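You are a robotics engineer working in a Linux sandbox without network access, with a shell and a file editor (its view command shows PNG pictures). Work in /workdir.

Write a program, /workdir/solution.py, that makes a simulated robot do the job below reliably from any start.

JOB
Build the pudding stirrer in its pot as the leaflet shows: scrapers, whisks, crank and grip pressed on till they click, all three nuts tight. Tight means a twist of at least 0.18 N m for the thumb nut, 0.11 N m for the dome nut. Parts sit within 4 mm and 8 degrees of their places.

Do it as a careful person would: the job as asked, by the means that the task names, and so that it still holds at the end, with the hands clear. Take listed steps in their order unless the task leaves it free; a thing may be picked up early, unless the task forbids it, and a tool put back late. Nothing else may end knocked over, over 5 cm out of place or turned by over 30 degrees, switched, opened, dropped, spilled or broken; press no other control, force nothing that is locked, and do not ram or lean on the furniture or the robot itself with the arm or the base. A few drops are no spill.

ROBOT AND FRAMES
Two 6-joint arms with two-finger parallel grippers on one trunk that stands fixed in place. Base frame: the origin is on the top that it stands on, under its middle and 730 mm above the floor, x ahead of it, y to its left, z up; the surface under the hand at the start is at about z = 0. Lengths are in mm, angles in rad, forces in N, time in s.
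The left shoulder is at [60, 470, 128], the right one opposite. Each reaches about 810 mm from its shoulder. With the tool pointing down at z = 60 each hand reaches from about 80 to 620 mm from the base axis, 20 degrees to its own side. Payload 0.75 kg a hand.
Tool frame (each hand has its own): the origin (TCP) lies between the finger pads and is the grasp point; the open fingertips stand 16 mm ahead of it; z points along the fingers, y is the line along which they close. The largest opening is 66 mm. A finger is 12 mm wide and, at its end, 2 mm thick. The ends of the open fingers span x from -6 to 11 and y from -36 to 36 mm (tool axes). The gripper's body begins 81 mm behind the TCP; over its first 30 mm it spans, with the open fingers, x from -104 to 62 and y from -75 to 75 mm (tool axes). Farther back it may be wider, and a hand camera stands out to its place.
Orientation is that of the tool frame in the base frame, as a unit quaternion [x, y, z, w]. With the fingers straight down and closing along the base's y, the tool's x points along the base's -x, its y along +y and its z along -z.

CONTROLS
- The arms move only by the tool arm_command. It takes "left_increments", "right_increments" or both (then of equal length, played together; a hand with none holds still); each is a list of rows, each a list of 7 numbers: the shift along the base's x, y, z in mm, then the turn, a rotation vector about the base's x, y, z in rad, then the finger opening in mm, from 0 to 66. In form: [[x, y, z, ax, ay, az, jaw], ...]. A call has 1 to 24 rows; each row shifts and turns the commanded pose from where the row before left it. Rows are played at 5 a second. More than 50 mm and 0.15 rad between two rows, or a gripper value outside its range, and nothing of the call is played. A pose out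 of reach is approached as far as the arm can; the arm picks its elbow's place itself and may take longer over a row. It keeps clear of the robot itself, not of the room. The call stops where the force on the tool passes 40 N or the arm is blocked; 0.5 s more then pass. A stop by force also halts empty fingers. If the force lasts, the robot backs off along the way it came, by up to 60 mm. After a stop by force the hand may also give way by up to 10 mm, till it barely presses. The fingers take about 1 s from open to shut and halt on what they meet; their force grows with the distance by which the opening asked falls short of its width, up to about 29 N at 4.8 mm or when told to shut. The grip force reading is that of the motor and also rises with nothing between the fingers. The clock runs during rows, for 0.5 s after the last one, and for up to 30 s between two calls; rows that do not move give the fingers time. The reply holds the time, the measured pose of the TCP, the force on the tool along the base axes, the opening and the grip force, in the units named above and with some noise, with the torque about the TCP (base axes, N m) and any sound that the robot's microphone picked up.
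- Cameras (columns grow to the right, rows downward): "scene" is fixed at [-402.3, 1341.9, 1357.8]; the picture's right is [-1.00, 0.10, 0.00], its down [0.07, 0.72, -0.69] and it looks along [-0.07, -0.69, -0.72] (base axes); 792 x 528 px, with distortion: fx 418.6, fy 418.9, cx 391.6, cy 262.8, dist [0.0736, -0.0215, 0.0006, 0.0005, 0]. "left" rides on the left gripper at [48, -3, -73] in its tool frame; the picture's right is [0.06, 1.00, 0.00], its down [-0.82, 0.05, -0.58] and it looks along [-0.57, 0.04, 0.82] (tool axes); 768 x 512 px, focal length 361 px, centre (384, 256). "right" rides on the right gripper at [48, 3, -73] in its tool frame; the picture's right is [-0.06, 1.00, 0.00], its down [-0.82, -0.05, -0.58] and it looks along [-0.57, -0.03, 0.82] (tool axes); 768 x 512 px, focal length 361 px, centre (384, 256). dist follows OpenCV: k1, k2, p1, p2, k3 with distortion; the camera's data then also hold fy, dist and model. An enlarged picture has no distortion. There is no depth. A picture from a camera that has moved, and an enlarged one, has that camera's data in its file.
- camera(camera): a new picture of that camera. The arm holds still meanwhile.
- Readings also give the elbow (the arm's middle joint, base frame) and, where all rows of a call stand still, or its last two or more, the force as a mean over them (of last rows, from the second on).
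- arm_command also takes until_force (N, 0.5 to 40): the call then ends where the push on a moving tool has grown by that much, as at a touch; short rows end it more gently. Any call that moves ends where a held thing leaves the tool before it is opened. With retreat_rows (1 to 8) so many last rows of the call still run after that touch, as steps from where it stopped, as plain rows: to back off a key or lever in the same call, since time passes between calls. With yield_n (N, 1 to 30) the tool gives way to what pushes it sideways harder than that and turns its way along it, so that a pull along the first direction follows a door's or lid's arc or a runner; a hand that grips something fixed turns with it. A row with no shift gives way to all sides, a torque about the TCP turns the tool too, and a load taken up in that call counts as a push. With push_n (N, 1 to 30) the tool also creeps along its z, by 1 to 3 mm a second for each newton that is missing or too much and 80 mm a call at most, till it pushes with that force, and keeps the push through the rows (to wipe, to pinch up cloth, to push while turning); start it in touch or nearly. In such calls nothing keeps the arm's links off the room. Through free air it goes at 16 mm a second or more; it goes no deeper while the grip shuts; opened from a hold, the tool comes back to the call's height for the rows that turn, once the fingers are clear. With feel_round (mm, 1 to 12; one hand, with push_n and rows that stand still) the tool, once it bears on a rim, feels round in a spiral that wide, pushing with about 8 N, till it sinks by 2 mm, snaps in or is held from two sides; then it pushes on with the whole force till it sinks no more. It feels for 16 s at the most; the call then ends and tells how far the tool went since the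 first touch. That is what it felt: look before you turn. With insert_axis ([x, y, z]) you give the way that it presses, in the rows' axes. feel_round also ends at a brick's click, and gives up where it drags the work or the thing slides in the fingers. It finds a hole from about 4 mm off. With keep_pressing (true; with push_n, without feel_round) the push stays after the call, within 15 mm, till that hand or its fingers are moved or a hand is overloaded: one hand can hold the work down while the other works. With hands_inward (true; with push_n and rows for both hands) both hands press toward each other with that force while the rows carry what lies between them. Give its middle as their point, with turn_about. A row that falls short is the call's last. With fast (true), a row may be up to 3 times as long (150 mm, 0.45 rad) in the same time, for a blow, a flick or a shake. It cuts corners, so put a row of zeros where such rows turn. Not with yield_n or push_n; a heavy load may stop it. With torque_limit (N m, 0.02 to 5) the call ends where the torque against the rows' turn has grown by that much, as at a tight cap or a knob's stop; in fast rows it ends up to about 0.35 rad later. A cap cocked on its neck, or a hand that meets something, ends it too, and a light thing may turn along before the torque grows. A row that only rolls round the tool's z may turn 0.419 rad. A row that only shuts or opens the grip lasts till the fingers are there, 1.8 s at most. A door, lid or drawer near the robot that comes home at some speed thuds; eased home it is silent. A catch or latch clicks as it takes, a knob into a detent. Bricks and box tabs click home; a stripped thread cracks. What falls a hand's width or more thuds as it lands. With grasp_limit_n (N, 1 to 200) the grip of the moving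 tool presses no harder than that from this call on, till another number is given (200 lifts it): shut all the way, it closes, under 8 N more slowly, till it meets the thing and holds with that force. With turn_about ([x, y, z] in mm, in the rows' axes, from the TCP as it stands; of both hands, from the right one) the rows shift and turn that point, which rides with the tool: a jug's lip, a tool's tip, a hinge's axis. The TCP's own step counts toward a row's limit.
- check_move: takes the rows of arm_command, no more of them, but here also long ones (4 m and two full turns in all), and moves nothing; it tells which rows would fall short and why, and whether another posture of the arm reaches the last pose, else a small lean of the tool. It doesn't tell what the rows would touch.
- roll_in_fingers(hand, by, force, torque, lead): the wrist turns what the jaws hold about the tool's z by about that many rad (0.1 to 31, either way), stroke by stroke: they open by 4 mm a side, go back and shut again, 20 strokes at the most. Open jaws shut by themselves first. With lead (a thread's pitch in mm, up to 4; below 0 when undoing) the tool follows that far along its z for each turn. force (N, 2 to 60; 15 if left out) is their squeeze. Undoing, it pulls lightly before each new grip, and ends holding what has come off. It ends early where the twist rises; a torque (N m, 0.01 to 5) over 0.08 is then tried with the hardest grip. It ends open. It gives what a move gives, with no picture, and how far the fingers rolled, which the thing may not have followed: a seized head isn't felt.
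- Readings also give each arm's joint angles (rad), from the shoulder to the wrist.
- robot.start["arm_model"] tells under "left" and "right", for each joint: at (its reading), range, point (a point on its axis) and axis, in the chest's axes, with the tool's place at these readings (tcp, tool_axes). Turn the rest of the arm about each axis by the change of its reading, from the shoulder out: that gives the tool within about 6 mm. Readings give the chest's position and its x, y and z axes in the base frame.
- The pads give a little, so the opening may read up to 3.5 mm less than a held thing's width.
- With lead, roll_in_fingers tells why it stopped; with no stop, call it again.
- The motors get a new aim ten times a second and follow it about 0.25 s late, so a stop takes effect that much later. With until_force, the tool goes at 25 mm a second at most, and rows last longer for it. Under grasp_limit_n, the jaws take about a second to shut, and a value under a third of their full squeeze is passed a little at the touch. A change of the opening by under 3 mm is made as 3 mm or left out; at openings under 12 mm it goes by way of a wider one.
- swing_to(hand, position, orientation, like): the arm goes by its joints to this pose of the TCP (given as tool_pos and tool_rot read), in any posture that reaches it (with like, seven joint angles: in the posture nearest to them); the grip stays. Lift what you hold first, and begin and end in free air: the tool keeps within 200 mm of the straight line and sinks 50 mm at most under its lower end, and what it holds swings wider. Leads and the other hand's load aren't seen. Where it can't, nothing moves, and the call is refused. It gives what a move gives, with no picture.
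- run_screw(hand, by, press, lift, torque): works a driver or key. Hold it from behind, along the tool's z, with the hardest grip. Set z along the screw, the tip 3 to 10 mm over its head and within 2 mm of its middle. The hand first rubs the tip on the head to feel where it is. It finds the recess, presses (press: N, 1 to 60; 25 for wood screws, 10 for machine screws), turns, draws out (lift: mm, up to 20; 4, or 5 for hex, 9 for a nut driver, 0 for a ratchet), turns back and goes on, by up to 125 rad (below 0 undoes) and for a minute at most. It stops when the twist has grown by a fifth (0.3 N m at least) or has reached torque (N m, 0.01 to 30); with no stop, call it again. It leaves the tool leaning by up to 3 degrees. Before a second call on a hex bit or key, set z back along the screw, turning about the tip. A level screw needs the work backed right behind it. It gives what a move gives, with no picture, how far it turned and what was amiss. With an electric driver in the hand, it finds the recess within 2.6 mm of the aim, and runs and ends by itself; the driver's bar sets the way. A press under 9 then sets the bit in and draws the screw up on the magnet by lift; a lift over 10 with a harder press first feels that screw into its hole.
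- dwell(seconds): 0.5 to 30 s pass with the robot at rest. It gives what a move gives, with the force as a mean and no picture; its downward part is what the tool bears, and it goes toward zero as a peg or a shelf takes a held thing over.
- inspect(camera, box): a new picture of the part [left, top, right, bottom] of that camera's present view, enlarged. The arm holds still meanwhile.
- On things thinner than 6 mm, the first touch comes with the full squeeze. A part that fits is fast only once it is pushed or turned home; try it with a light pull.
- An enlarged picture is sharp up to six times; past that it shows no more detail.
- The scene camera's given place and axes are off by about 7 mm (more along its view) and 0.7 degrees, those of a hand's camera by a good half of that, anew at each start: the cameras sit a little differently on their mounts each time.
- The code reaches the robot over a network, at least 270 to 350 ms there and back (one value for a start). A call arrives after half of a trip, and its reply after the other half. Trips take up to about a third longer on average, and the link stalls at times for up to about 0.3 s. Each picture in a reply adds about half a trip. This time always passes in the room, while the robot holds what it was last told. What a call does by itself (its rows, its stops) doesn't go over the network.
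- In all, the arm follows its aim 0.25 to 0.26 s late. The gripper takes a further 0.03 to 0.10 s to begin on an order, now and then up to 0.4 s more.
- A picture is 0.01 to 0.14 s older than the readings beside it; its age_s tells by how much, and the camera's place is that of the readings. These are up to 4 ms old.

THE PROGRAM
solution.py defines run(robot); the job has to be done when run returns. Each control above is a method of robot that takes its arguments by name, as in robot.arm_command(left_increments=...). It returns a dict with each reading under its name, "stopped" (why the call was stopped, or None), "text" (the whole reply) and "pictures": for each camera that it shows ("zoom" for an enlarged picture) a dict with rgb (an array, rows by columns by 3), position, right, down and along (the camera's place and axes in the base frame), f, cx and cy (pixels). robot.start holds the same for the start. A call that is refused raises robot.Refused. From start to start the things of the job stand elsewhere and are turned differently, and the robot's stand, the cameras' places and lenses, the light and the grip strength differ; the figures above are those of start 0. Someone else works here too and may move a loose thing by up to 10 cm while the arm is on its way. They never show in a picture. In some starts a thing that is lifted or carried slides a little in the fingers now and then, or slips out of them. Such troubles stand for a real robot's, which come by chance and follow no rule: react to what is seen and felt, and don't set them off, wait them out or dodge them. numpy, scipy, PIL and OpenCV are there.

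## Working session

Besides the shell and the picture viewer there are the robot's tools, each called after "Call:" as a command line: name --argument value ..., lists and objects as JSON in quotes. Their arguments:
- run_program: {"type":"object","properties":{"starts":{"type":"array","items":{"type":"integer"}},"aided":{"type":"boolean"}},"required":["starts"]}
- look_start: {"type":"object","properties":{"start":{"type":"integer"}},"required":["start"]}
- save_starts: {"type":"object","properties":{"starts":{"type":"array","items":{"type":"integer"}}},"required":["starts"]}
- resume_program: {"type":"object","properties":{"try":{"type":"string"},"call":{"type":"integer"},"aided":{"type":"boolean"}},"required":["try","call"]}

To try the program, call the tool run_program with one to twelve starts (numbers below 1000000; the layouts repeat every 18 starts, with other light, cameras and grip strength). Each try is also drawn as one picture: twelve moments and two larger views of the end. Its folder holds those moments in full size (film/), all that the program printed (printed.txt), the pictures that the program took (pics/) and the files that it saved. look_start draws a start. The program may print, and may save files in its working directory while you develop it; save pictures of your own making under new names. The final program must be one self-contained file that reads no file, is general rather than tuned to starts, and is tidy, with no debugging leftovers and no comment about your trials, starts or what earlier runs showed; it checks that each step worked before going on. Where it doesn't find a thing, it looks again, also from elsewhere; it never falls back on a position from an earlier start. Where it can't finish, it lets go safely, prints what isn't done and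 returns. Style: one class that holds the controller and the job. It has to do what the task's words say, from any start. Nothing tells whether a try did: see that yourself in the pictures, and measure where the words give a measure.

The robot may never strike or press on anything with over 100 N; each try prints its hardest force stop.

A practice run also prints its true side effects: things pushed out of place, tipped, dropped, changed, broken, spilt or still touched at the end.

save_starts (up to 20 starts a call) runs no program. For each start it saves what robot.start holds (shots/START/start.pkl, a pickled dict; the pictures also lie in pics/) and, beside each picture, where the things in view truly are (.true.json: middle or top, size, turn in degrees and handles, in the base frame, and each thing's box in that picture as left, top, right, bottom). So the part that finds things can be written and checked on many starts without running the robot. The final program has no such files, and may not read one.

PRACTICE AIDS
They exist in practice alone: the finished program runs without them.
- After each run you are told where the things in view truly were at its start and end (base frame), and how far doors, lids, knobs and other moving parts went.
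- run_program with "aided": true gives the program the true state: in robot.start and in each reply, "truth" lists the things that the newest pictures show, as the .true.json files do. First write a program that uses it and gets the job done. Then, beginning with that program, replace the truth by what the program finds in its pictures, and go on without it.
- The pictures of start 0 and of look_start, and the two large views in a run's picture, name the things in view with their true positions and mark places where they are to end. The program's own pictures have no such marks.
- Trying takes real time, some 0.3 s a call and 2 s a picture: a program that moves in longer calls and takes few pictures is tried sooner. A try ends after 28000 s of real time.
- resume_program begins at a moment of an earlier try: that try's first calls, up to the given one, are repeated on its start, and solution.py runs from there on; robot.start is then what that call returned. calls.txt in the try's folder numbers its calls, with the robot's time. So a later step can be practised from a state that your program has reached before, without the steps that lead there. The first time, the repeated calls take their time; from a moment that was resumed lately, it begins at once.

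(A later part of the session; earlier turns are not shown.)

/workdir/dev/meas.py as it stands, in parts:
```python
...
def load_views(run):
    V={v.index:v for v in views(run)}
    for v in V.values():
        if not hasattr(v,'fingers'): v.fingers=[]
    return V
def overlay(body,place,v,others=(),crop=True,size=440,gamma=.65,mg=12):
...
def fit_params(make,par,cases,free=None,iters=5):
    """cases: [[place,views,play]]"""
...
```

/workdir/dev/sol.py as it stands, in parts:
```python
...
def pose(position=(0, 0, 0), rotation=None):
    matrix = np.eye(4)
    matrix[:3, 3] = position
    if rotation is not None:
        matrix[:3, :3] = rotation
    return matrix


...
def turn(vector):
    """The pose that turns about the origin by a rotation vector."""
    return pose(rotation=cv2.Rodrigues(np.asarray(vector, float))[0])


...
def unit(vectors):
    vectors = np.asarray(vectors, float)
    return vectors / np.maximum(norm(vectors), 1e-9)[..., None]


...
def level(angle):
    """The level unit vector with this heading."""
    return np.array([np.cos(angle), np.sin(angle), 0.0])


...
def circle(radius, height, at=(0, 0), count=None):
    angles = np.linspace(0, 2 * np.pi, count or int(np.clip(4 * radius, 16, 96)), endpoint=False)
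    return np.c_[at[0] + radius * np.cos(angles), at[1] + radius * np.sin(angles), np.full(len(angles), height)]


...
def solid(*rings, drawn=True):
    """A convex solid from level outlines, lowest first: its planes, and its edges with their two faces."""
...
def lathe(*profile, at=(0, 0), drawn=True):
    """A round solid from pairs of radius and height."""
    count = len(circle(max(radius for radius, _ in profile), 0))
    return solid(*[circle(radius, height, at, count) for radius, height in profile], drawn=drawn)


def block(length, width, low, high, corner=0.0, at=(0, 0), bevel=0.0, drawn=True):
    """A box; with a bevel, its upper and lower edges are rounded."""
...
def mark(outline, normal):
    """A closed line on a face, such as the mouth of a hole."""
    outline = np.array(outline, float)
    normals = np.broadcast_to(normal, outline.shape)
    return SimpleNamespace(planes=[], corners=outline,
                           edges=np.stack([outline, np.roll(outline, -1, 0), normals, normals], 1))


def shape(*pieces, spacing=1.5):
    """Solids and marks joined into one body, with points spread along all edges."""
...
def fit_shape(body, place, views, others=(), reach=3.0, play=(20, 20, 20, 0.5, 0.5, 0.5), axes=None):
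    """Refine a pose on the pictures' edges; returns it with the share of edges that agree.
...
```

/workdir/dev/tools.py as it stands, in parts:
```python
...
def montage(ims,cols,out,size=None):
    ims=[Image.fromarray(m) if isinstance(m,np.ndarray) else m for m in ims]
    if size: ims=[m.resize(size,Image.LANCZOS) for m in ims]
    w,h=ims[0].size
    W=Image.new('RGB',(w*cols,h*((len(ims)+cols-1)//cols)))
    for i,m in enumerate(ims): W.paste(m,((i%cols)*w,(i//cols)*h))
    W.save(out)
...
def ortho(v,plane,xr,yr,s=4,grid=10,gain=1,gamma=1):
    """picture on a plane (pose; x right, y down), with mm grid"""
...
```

View /workdir/pics/cu/b.png

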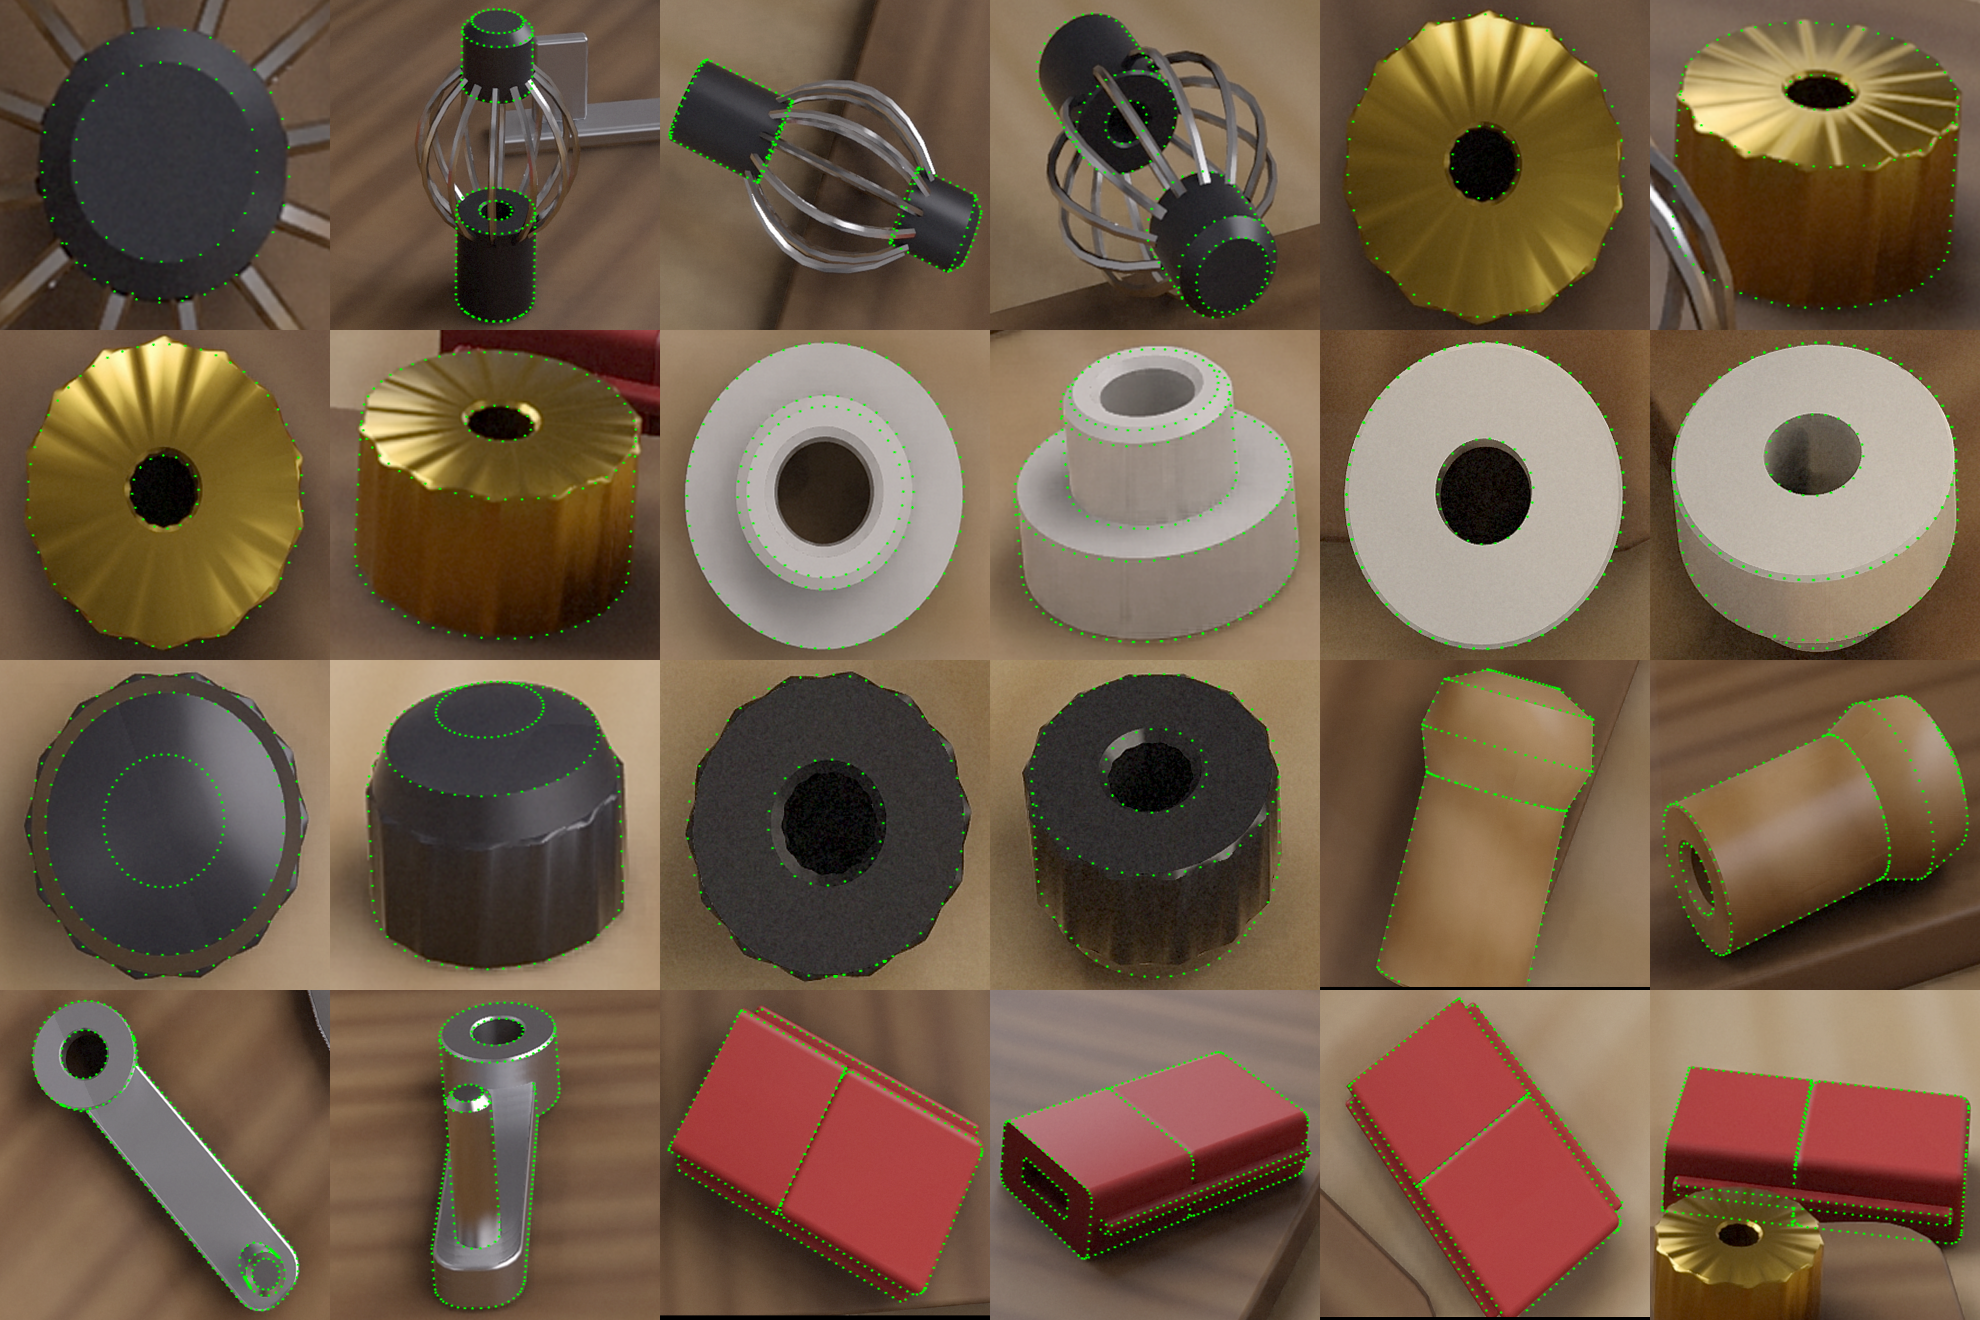

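```bash
cd /workdir/dev && cat > m2.py <<'E'
from meas import *
V=load_views('../runs/011_start0'); W=load_views('../runs/012_start10')
def side(v,c,axis=Z):
    d=np.array(c)-v.pose[:3,3]; r=unit(np.cross(d,axis)); return pose(c,np.c_[r,-axis,np.cross(r,-axis)])
def vert(c,yaw): r=level(np.radians(yaw)); return pose(c,np.c_[r,-Z,np.cross(r,-Z)])
def flat(c,yaw): return pose(c)@turn(np.radians(yaw)*Z)@turn(np.pi*X)
pc=(432.3,388.6,10.6)
ims=[ortho(V[32],vert(pc,-45),(-82,82),(-126,8),s=6,grid=10,gamma=.6),ortho(V[31],vert(pc,45),(-82,82),(-126,8),s=6,grid=10,gamma=.6),
ortho(W[36],vert((362,-35,0),-90),(60,142),(-115,-48),s=12,grid=5,gamma=.6),ortho(V[67],flat((420,-178,16),0),(-90,90),(-73,73),s=5.45,grid=10,gamma=.6)]
montage(ims,2,'../pics/cu/b.png')
E
python3 m2.py
```

```text
(no output)
```

View /workdir/pics/cu/b.png

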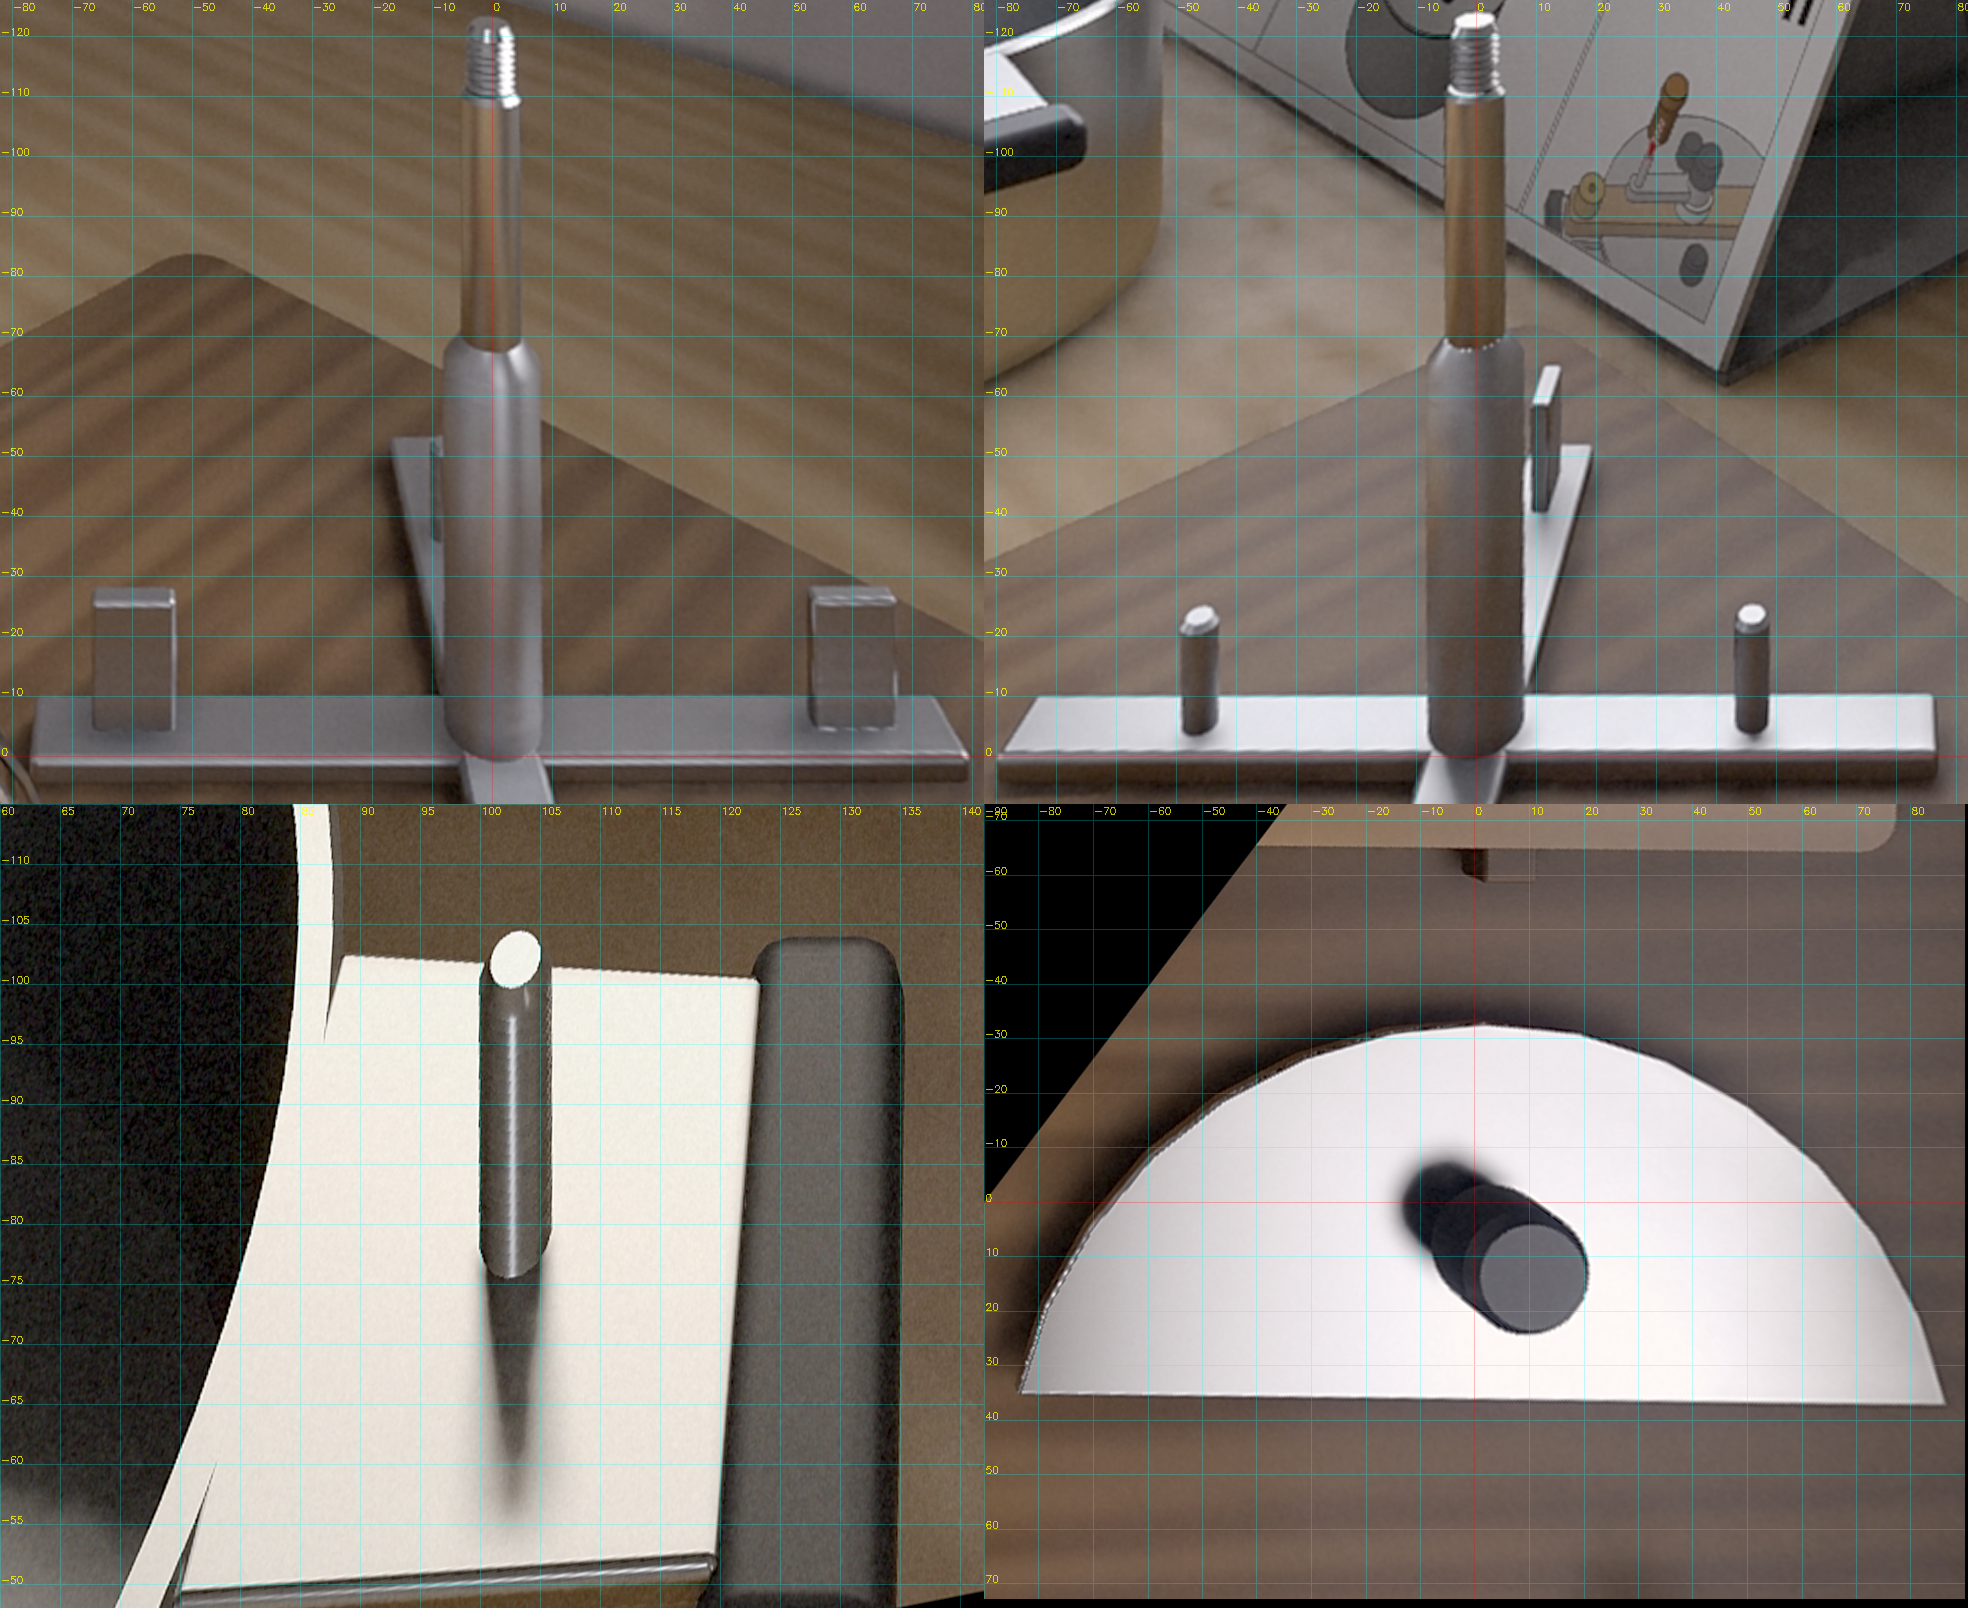

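```bash
cd /workdir/dev && cat > m3.py <<'E'
from meas import *
V=load_views('../runs/011_start0'); W=load_views('../runs/012_start10')
def vs(V,a,b): return [V[i] for i in range(a,b+1)]
F=(20,20,20,.5,.5,.5); ims=[]
def go(name,make,par,cases,free=None,show=(0,-1)):
    body=make(**par); print(name)
    C=[[fit_shape(body,p,v,reach=2.5)[0],v,F] for p,v in cases]
    par,body=fit_params(make,par,C,free)
    for c in C[:2]:
        print(c[0][:3,3])
        for k in show: ims.append(overlay(body,c[0],c[1][k],size=660))
def P(c,yaw,tilt=0): return pose(c)@turn(np.radians(yaw)*Z)@turn(np.radians(tilt)*X)
def paddle(L,w,t,tx,tw,tt,th,py,pr,ph,r1,h1,r2,h2,r3,h):
    return shape(block(L,w,0,t),block(w,L,0,t),*[block(tw,tt,t,th,at=(s*tx,0)) for s in(1,-1)],*[lathe((pr,t),(pr,ph-1),(pr-1,ph),at=(0,s*py)) for s in (1,-1)],
      lathe((r1,t),(r1,h1-4),(r1-.8,h1-1.6),(r2+.5,h1)),lathe((r2,h1),(r2,h2)),lathe((r3,h2),(r3,h-1),(r3-1,h)),spacing=2)
go('paddle',paddle,dict(L=154,w=14.3,t=5.3,tx=60,tw=14.3,tt=4,th=27.2,py=46,pr=3,ph=23.2,r1=8.05,h1=70,r2=5,h2=110,r3=4,h=122),[(P((432.3,388.6,10.6),-45),vs(V,28,32))],show=(1,3))
def pot(ri,ro,h,hw,ht,sx,sr,sh,c0,c1,cw,cl,ch):
    wall=[solid(*[np.array([r*level(a)+z*Z for r,a in((82.5,a0),(84.5,a0),(84.5,a0+np.pi/12),(82.5,a0+np.pi/12))]) for z in (0,77.5)],drawn=False) for a0 in np.arange(24)*np.pi/12]
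    return shape(*wall,mark(circle(ri,h),Z),mark(circle(ro,h),Z),*[p for s in (1,-1) for p in(block(c0-83,hw,h-ht,h,at=(s*(c0+83)/2,0)),lathe((sr,h),(sr,sh-1),(sr-1,sh),at=(s*sx,0)),block(c1-c0,cw,cl,ch,3,(s*(c0+c1)/2,0),2.9))],spacing=2.5)
go('pot',pot,dict(ri=82,ro=85,h=78,hw=40,ht=3,sx=103,sr=3,sh=103,c0=122,c1=136,cw=47,cl=70,ch=82),[(P((362,-35,0),-90),vs(W,32,37)),(P((401.7,117.6,.3),-88),vs(V,26,27)+vs(V,64,66))],show=(1,4))
def bridge(L,w,t,hx,hr,cr): return shape(block(L,w,0,t,6),mark(circle(cr,t),Z),*[mark(circle(hr,t,(s*hx,0)),Z) for s in(1,-1)],spacing=2)
go('bridge',bridge,dict(L=240,w=32,t=12,hx=103,hr=4.5,cr=11.5),[(P((366,-93,18.3),0),vs(V,77,80)+[V[68],V[70]])],show=(1,2))
def lid(R,c,z0,z1,R2,c2,ky,kr,kh,kc,k0,nr):
    def seg(R,c,z):
        a=np.linspace(np.arcsin(c/R),np.pi-np.arcsin(c/R),13); return np.c_[R*np.cos(a),R*np.sin(a),np.full(13,z)]
    return shape(solid(seg(R,c,z0),seg(R,c,z1)),solid(seg(R2,c2,0),seg(R2,c2,z0)),lathe((nr,z1),(nr,k0),at=(0,ky)),lathe((kr,k0),(kr,kh-kc),(kr-kc,kh),at=(0,ky)),spacing=2)
go('lid',lid,dict(R=86,c=18,z0=4,z1=6,R2=80.5,c2=19,ky=50,kr=10,kh=24,kc=1.5,k0=11,nr=8),[(P((420,-178-52,10.5),0),vs(V,67,71)+vs(V,77,80)+vs(V,90,91))],show=(1,8))
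montage(ims,4,'../pics/cu/b.png',size=(495,495))
E
python3 m3.py
```

```text
paddle
{'L': 153.16, 'w': 13.88, 't': 5.2, 'tx': 59.95, 'tw': 13.95, 'tt': 3.76, 'th': 27.4, 'py': 45.97, 'pr': 2.88, 'ph': 23.99, 'r1': 7.91, 'h1': 71.18, 'r2': 4.86, 'h2': 110.67, 'r3': 4.05, 'h': 122.81} sd [0.14 0.04 0.05 0.05 0.1  0.09 0.09 0.06 0.04 0.1  0.03 0.1  0.04 0.12 0.06 0.11] scores [0.56]
   mid [432.15 388.38  71.38] axis [-0.  0.  1.] yaw -45.1
[432.36 388.33   9.98]
pot
{'ri': 81.61, 'ro': 84.75, 'h': 79.31, 'hw': 39.67, 'ht': 4.36, 'sx': 103.35, 'sr': 2.8, 'sh': 103.5, 'c0': 122.22, 'c1': 135.39, 'cw': 46.48, 'cl': 67.89, 'ch': 82.29} sd [0.03 0.03 0.5  0.05 0.1  0.06 0.03 0.51 0.05 0.06 0.11 0.5  0.5 ] scores [0.57 0.56]
   mid [360.88 -34.78  52.89] axis [-0. -0.  1.] yaw -90.0
   mid [400.7  116.    53.31] axis [-0.  0.  1.] yaw -88.2
[360.93 -34.75   1.14]
[400.86 115.8    1.56]
bridge
{'L': 239.97, 'w': 32.03, 't': 11.96, 'hx': 103.42, 'hr': 4.26, 'cr': 11.07} sd [0.16 0.06 0.05 0.13 0.09 0.07] scores [0.82]
   mid [365.66 -93.1   24.02] axis [-0. -0.  1.] yaw -0.5
[365.68 -93.09  18.04]
lid
{'R': 86.14, 'c': 18.11, 'z0': 5.9, 'z1': 7.79, 'R2': 79.35, 'c2': 20.68, 'ky': 48.95, 'kr': 10.08, 'kh': 25.23, 'kc': 1.16, 'k0': 12.56, 'nr': 8.29} sd [0.08 0.1  0.1  0.1  0.12 0.15 0.11 0.05 0.13 0.08 0.17 0.11] scores [0.61]
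   mid [ 419.85 -178.21   24.39] axis [-0. -0.  1.] yaw -0.5
[ 419.45 -230.28   11.56]
```

View /workdir/pics/cu/b.png

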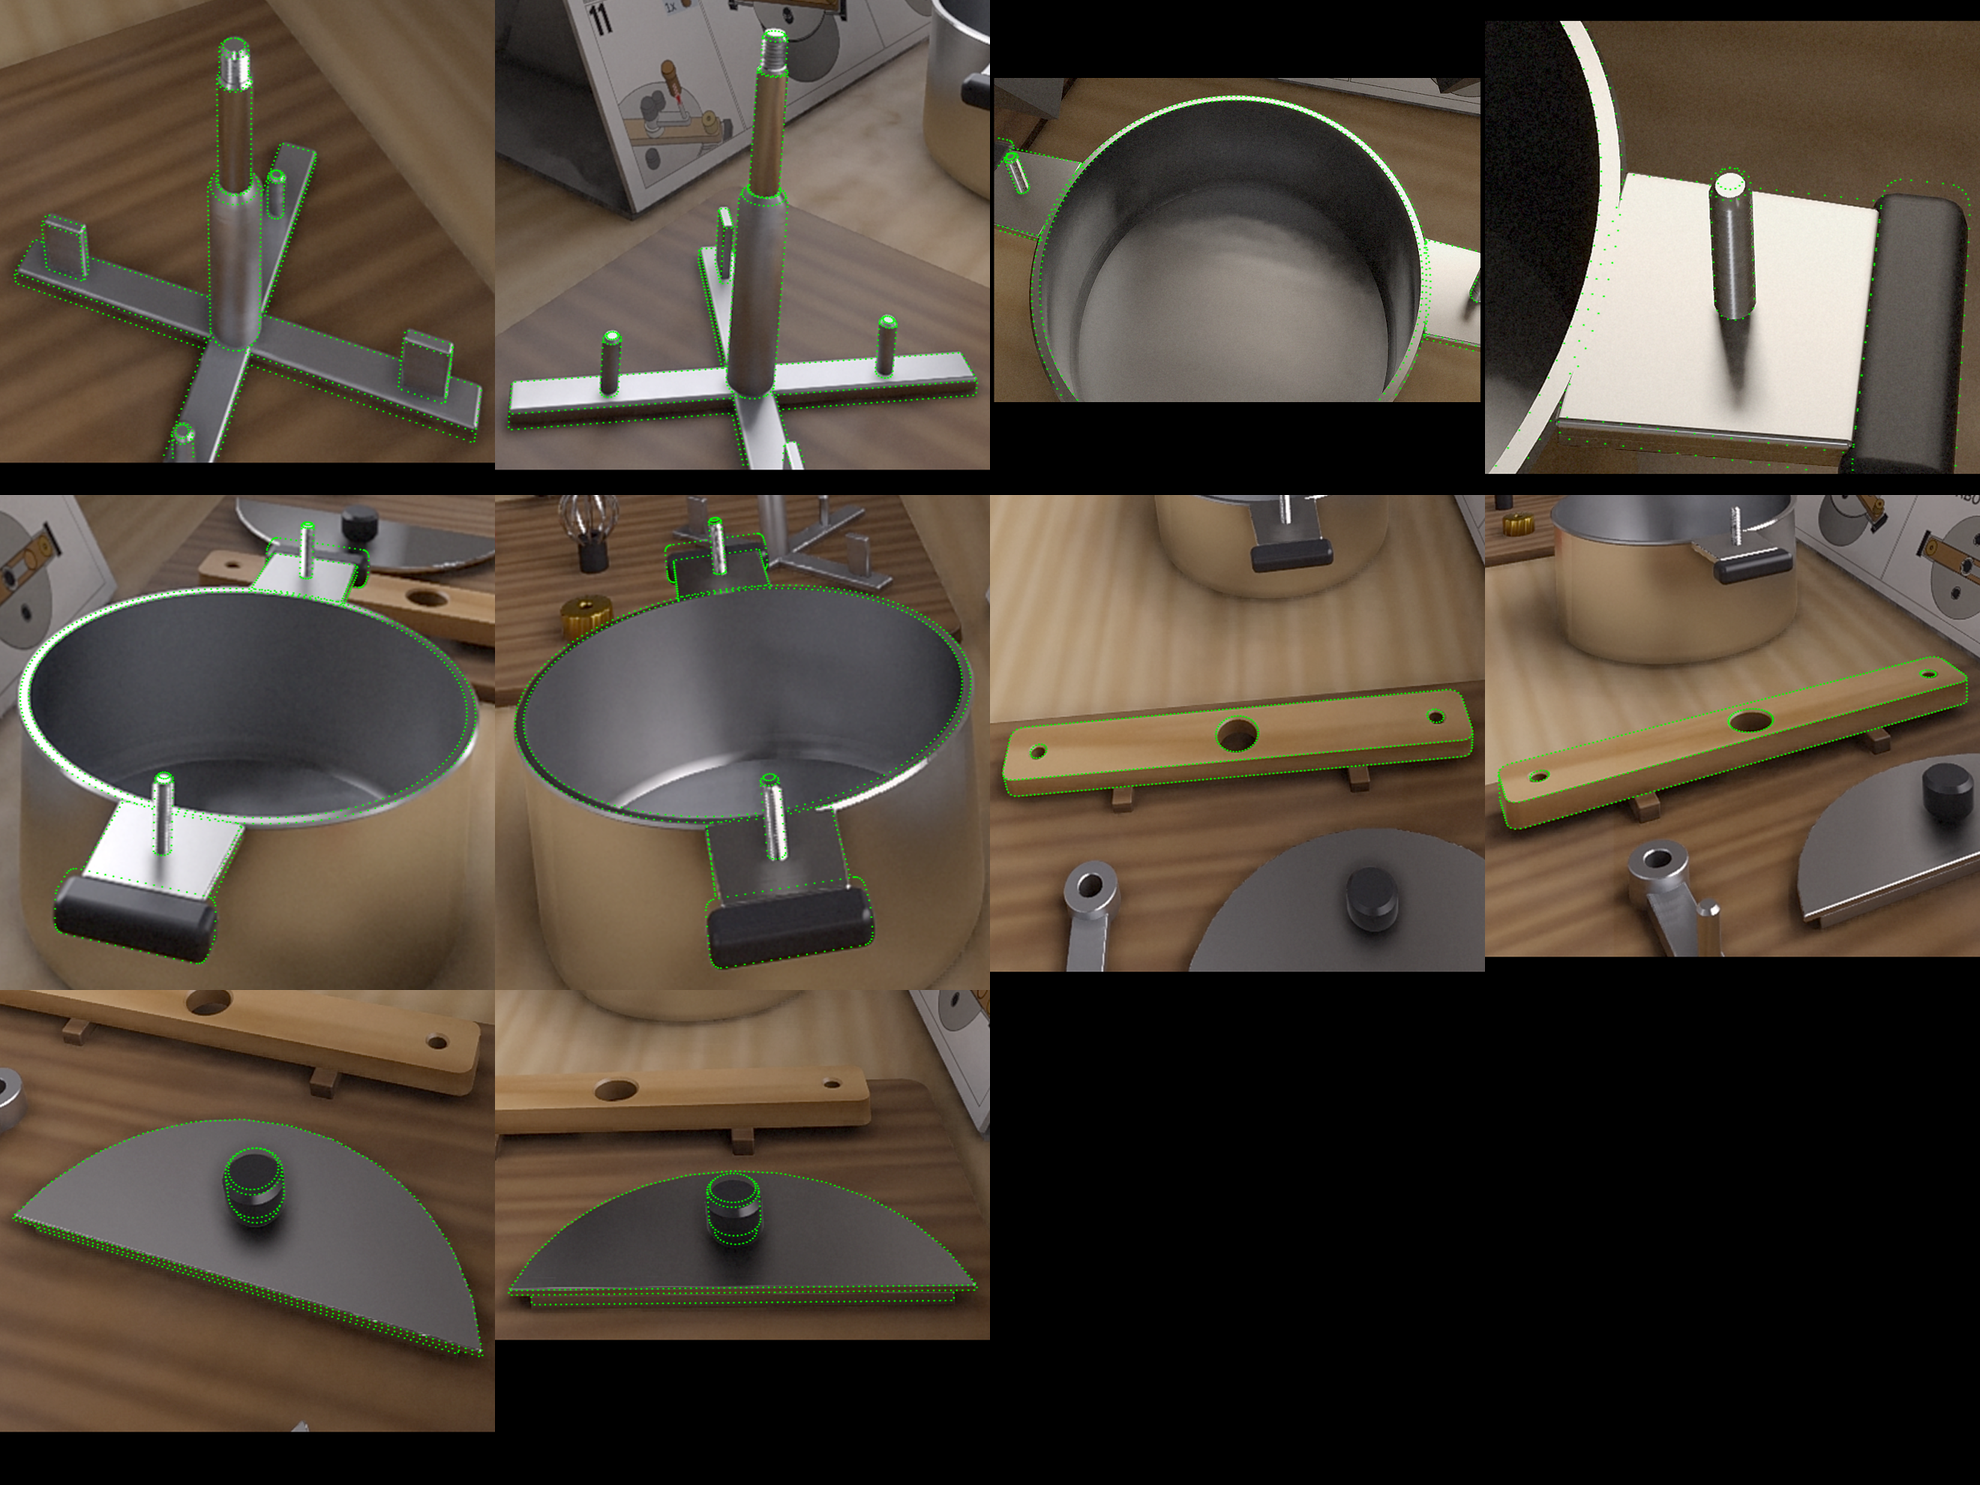

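```bash
cd /workdir/dev && python3 - <<'E'
s=open('m3.py').read()
a=s.index("go('paddle'"); b=s.index("def pot(")
s=s[:a]+s[b:]
s=s[:s.index("def bridge")]+"montage(ims,3,'../pics/cu/b.png',size=(660,660))\n"
s=s.replace("dict(ri=82,ro=85,h=78,hw=40,ht=3,sx=103,sr=3,sh=103,c0=122,c1=136,cw=47,cl=70,ch=82)","dict(ri=81.5,ro=84.3,h=80,hw=39.5,ht=4,sx=103.5,sr=3,sh=103,c0=123.5,c1=135.5,cw=46,cl=68,ch=80)").replace("show=(1,4)","show=(0,3,4),free='ri ro hw ht sx sr sh c0 c1 cw cl ch'.split()").replace("(0,77.5)","(0,79.5)").replace("P((362,-35,0),-90)","P((361,-34.8,.3),-90)").replace("P((401.7,117.6,.3),-88)","P((400.9,116,.8),-88.2)")
open('m4.py','w').write(s)
E
python3 m4.py
```

```text
pot
{'ri': 81.58, 'ro': 84.71, 'hw': 39.43, 'ht': 4.56, 'sx': 103.5, 'sr': 2.98, 'sh': 102.8, 'c0': 122.4, 'c1': 135.17, 'cw': 46.78, 'cl': 68.45, 'ch': 79.92} sd [0.03 0.03 0.05 0.1  0.05 0.02 0.08 0.04 0.06 0.11 0.09 0.06] scores [0.58 0.61]
   mid [360.86 -34.81  51.88] axis [ 0. -0.  1.] yaw -89.9
   mid [400.76 115.92  52.23] axis [-0.  0.  1.] yaw -88.2
[360.86 -34.78   0.48]
[400.92 115.71   0.83]
```

View /workdir/pics/cu/b.png

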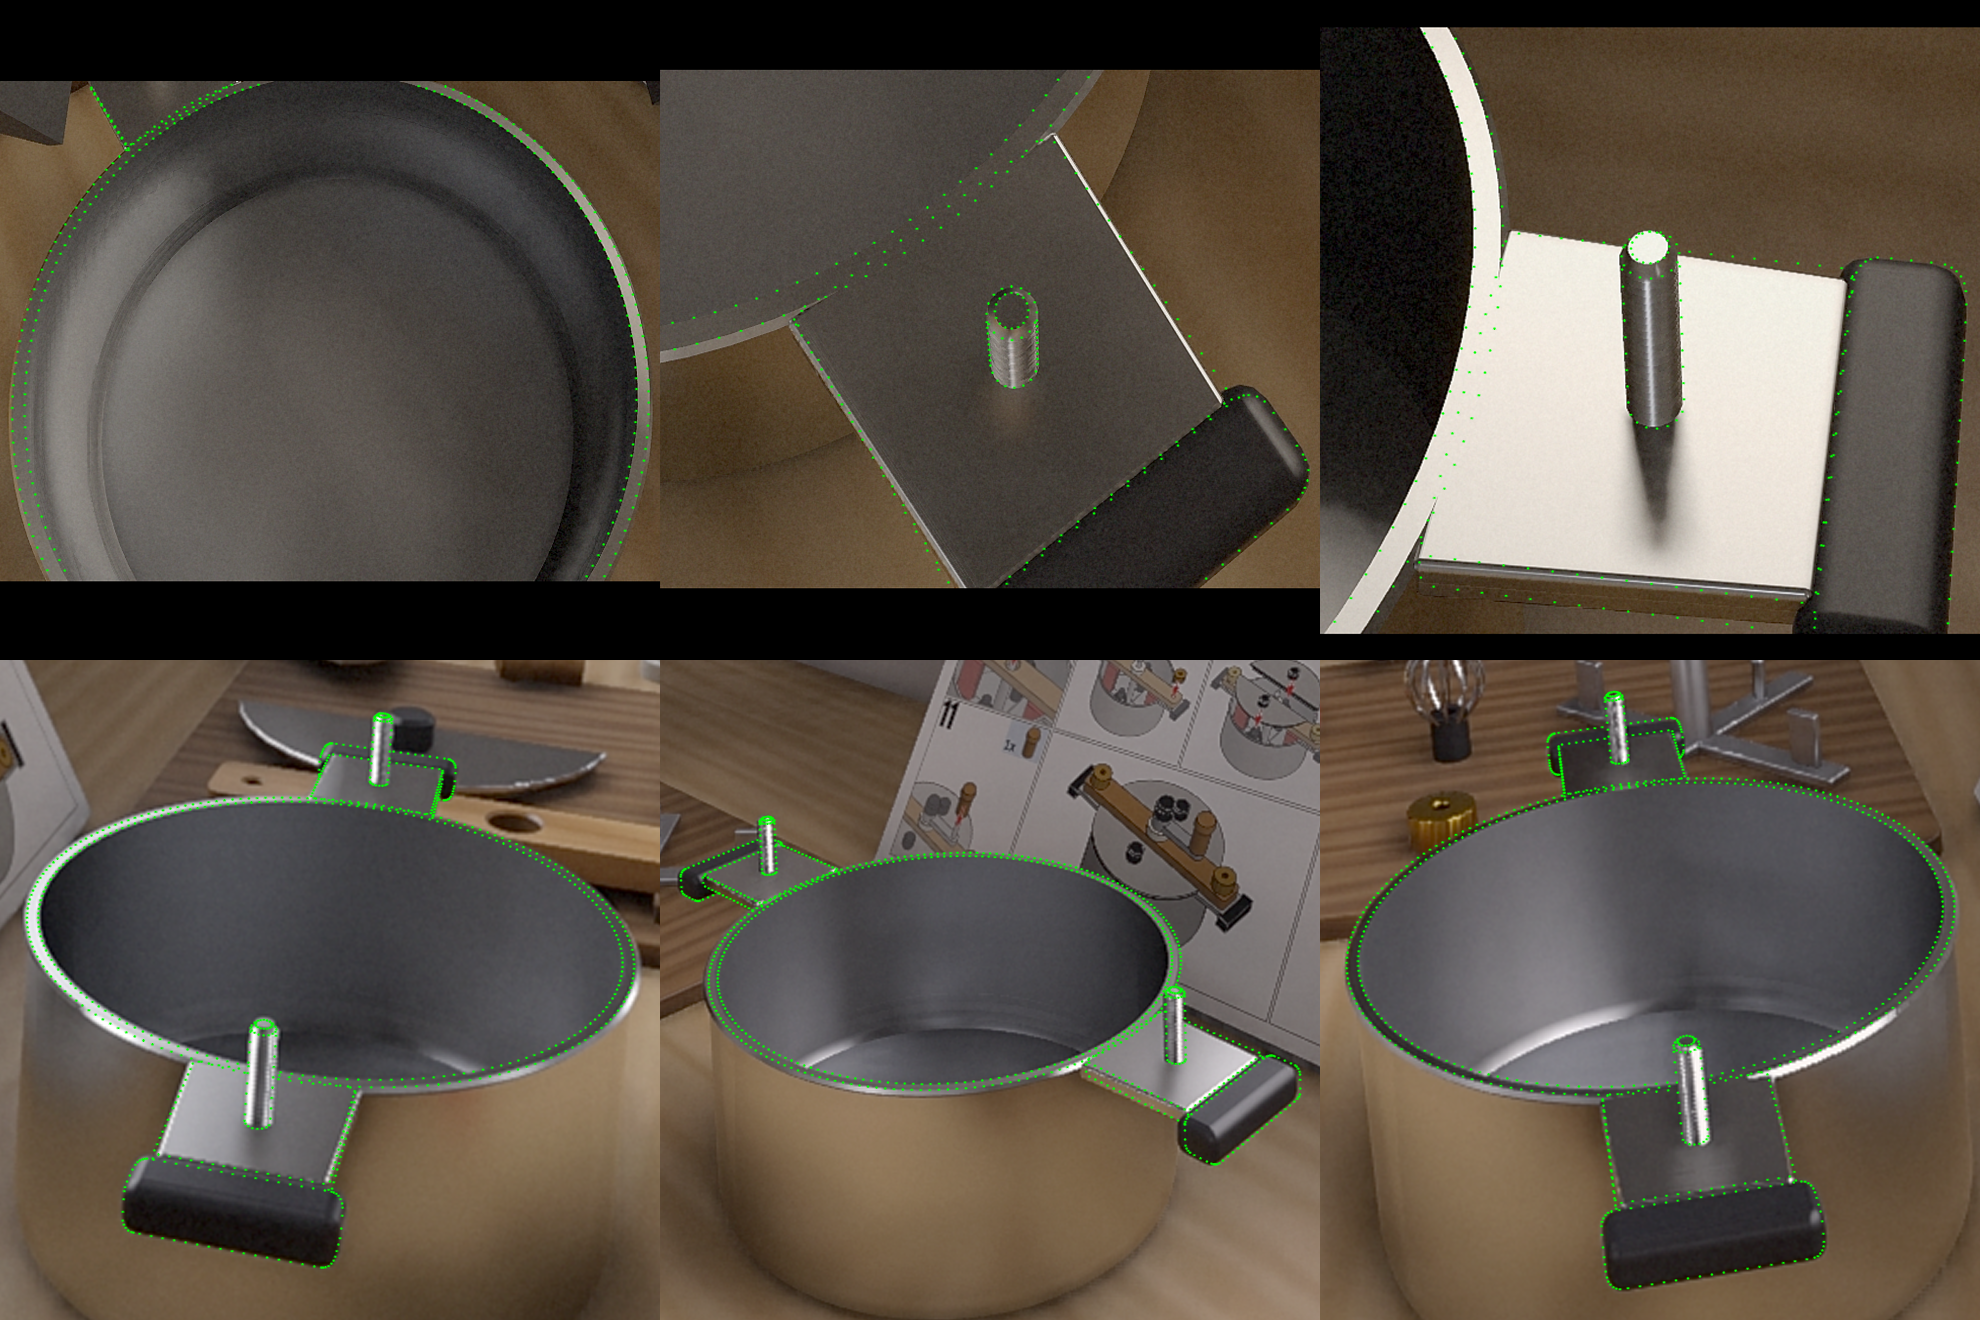

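```bash
cd /workdir/dev && python3 - <<'E'
s=open('m4.py').read()
s=s.replace("ri=81.5,ro=84.3,","ri=80.3,ro=83.4,rb=85.3,hb=78.3,").replace("def pot(ri,ro,","def pot(ri,ro,rb,hb,").replace("mark(circle(ro,h),Z),","mark(circle(ro,h),Z),mark(circle(rb,hb),Z),").replace("free='ri ro","free='rb hb ri ro").replace("(82.5,a0),(84.5,a0),(84.5,a0+np.pi/12),(82.5,a0+np.pi/12)","(81,a0),(83.5,a0),(83.5,a0+np.pi/12),(81,a0+np.pi/12)").replace("c0=123.5,c1=135.5,cw=46,cl=68,ch=80","c0=122,c1=135.5,cw=47.5,cl=68,ch=80").replace("c0-83,hw","c0-81,hw").replace("(c0+83)","(c0+81)")
open('m4.py','w').write(s)
E
python3 m4.py
```

```text
pot
{'rb': 85.56, 'hb': 78.76, 'ri': 81.56, 'ro': 84.68, 'hw': 39.43, 'ht': 4.48, 'sx': 103.49, 'sr': 2.96, 'sh': 102.86, 'c0': 121.88, 'c1': 135.34, 'cw': 46.91, 'cl': 68.62, 'ch': 79.73} sd [0.03 0.03 0.02 0.03 0.05 0.1  0.05 0.02 0.08 0.04 0.06 0.11 0.08 0.06] scores [0.62 0.62]
   mid [360.91 -34.92  52.1 ] axis [-0. -0.  1.] yaw -90.0
   mid [400.78 115.97  52.24] axis [-0.  0.  1.] yaw -88.2
[360.94 -34.82   0.67]
[400.95 115.77   0.81]
```

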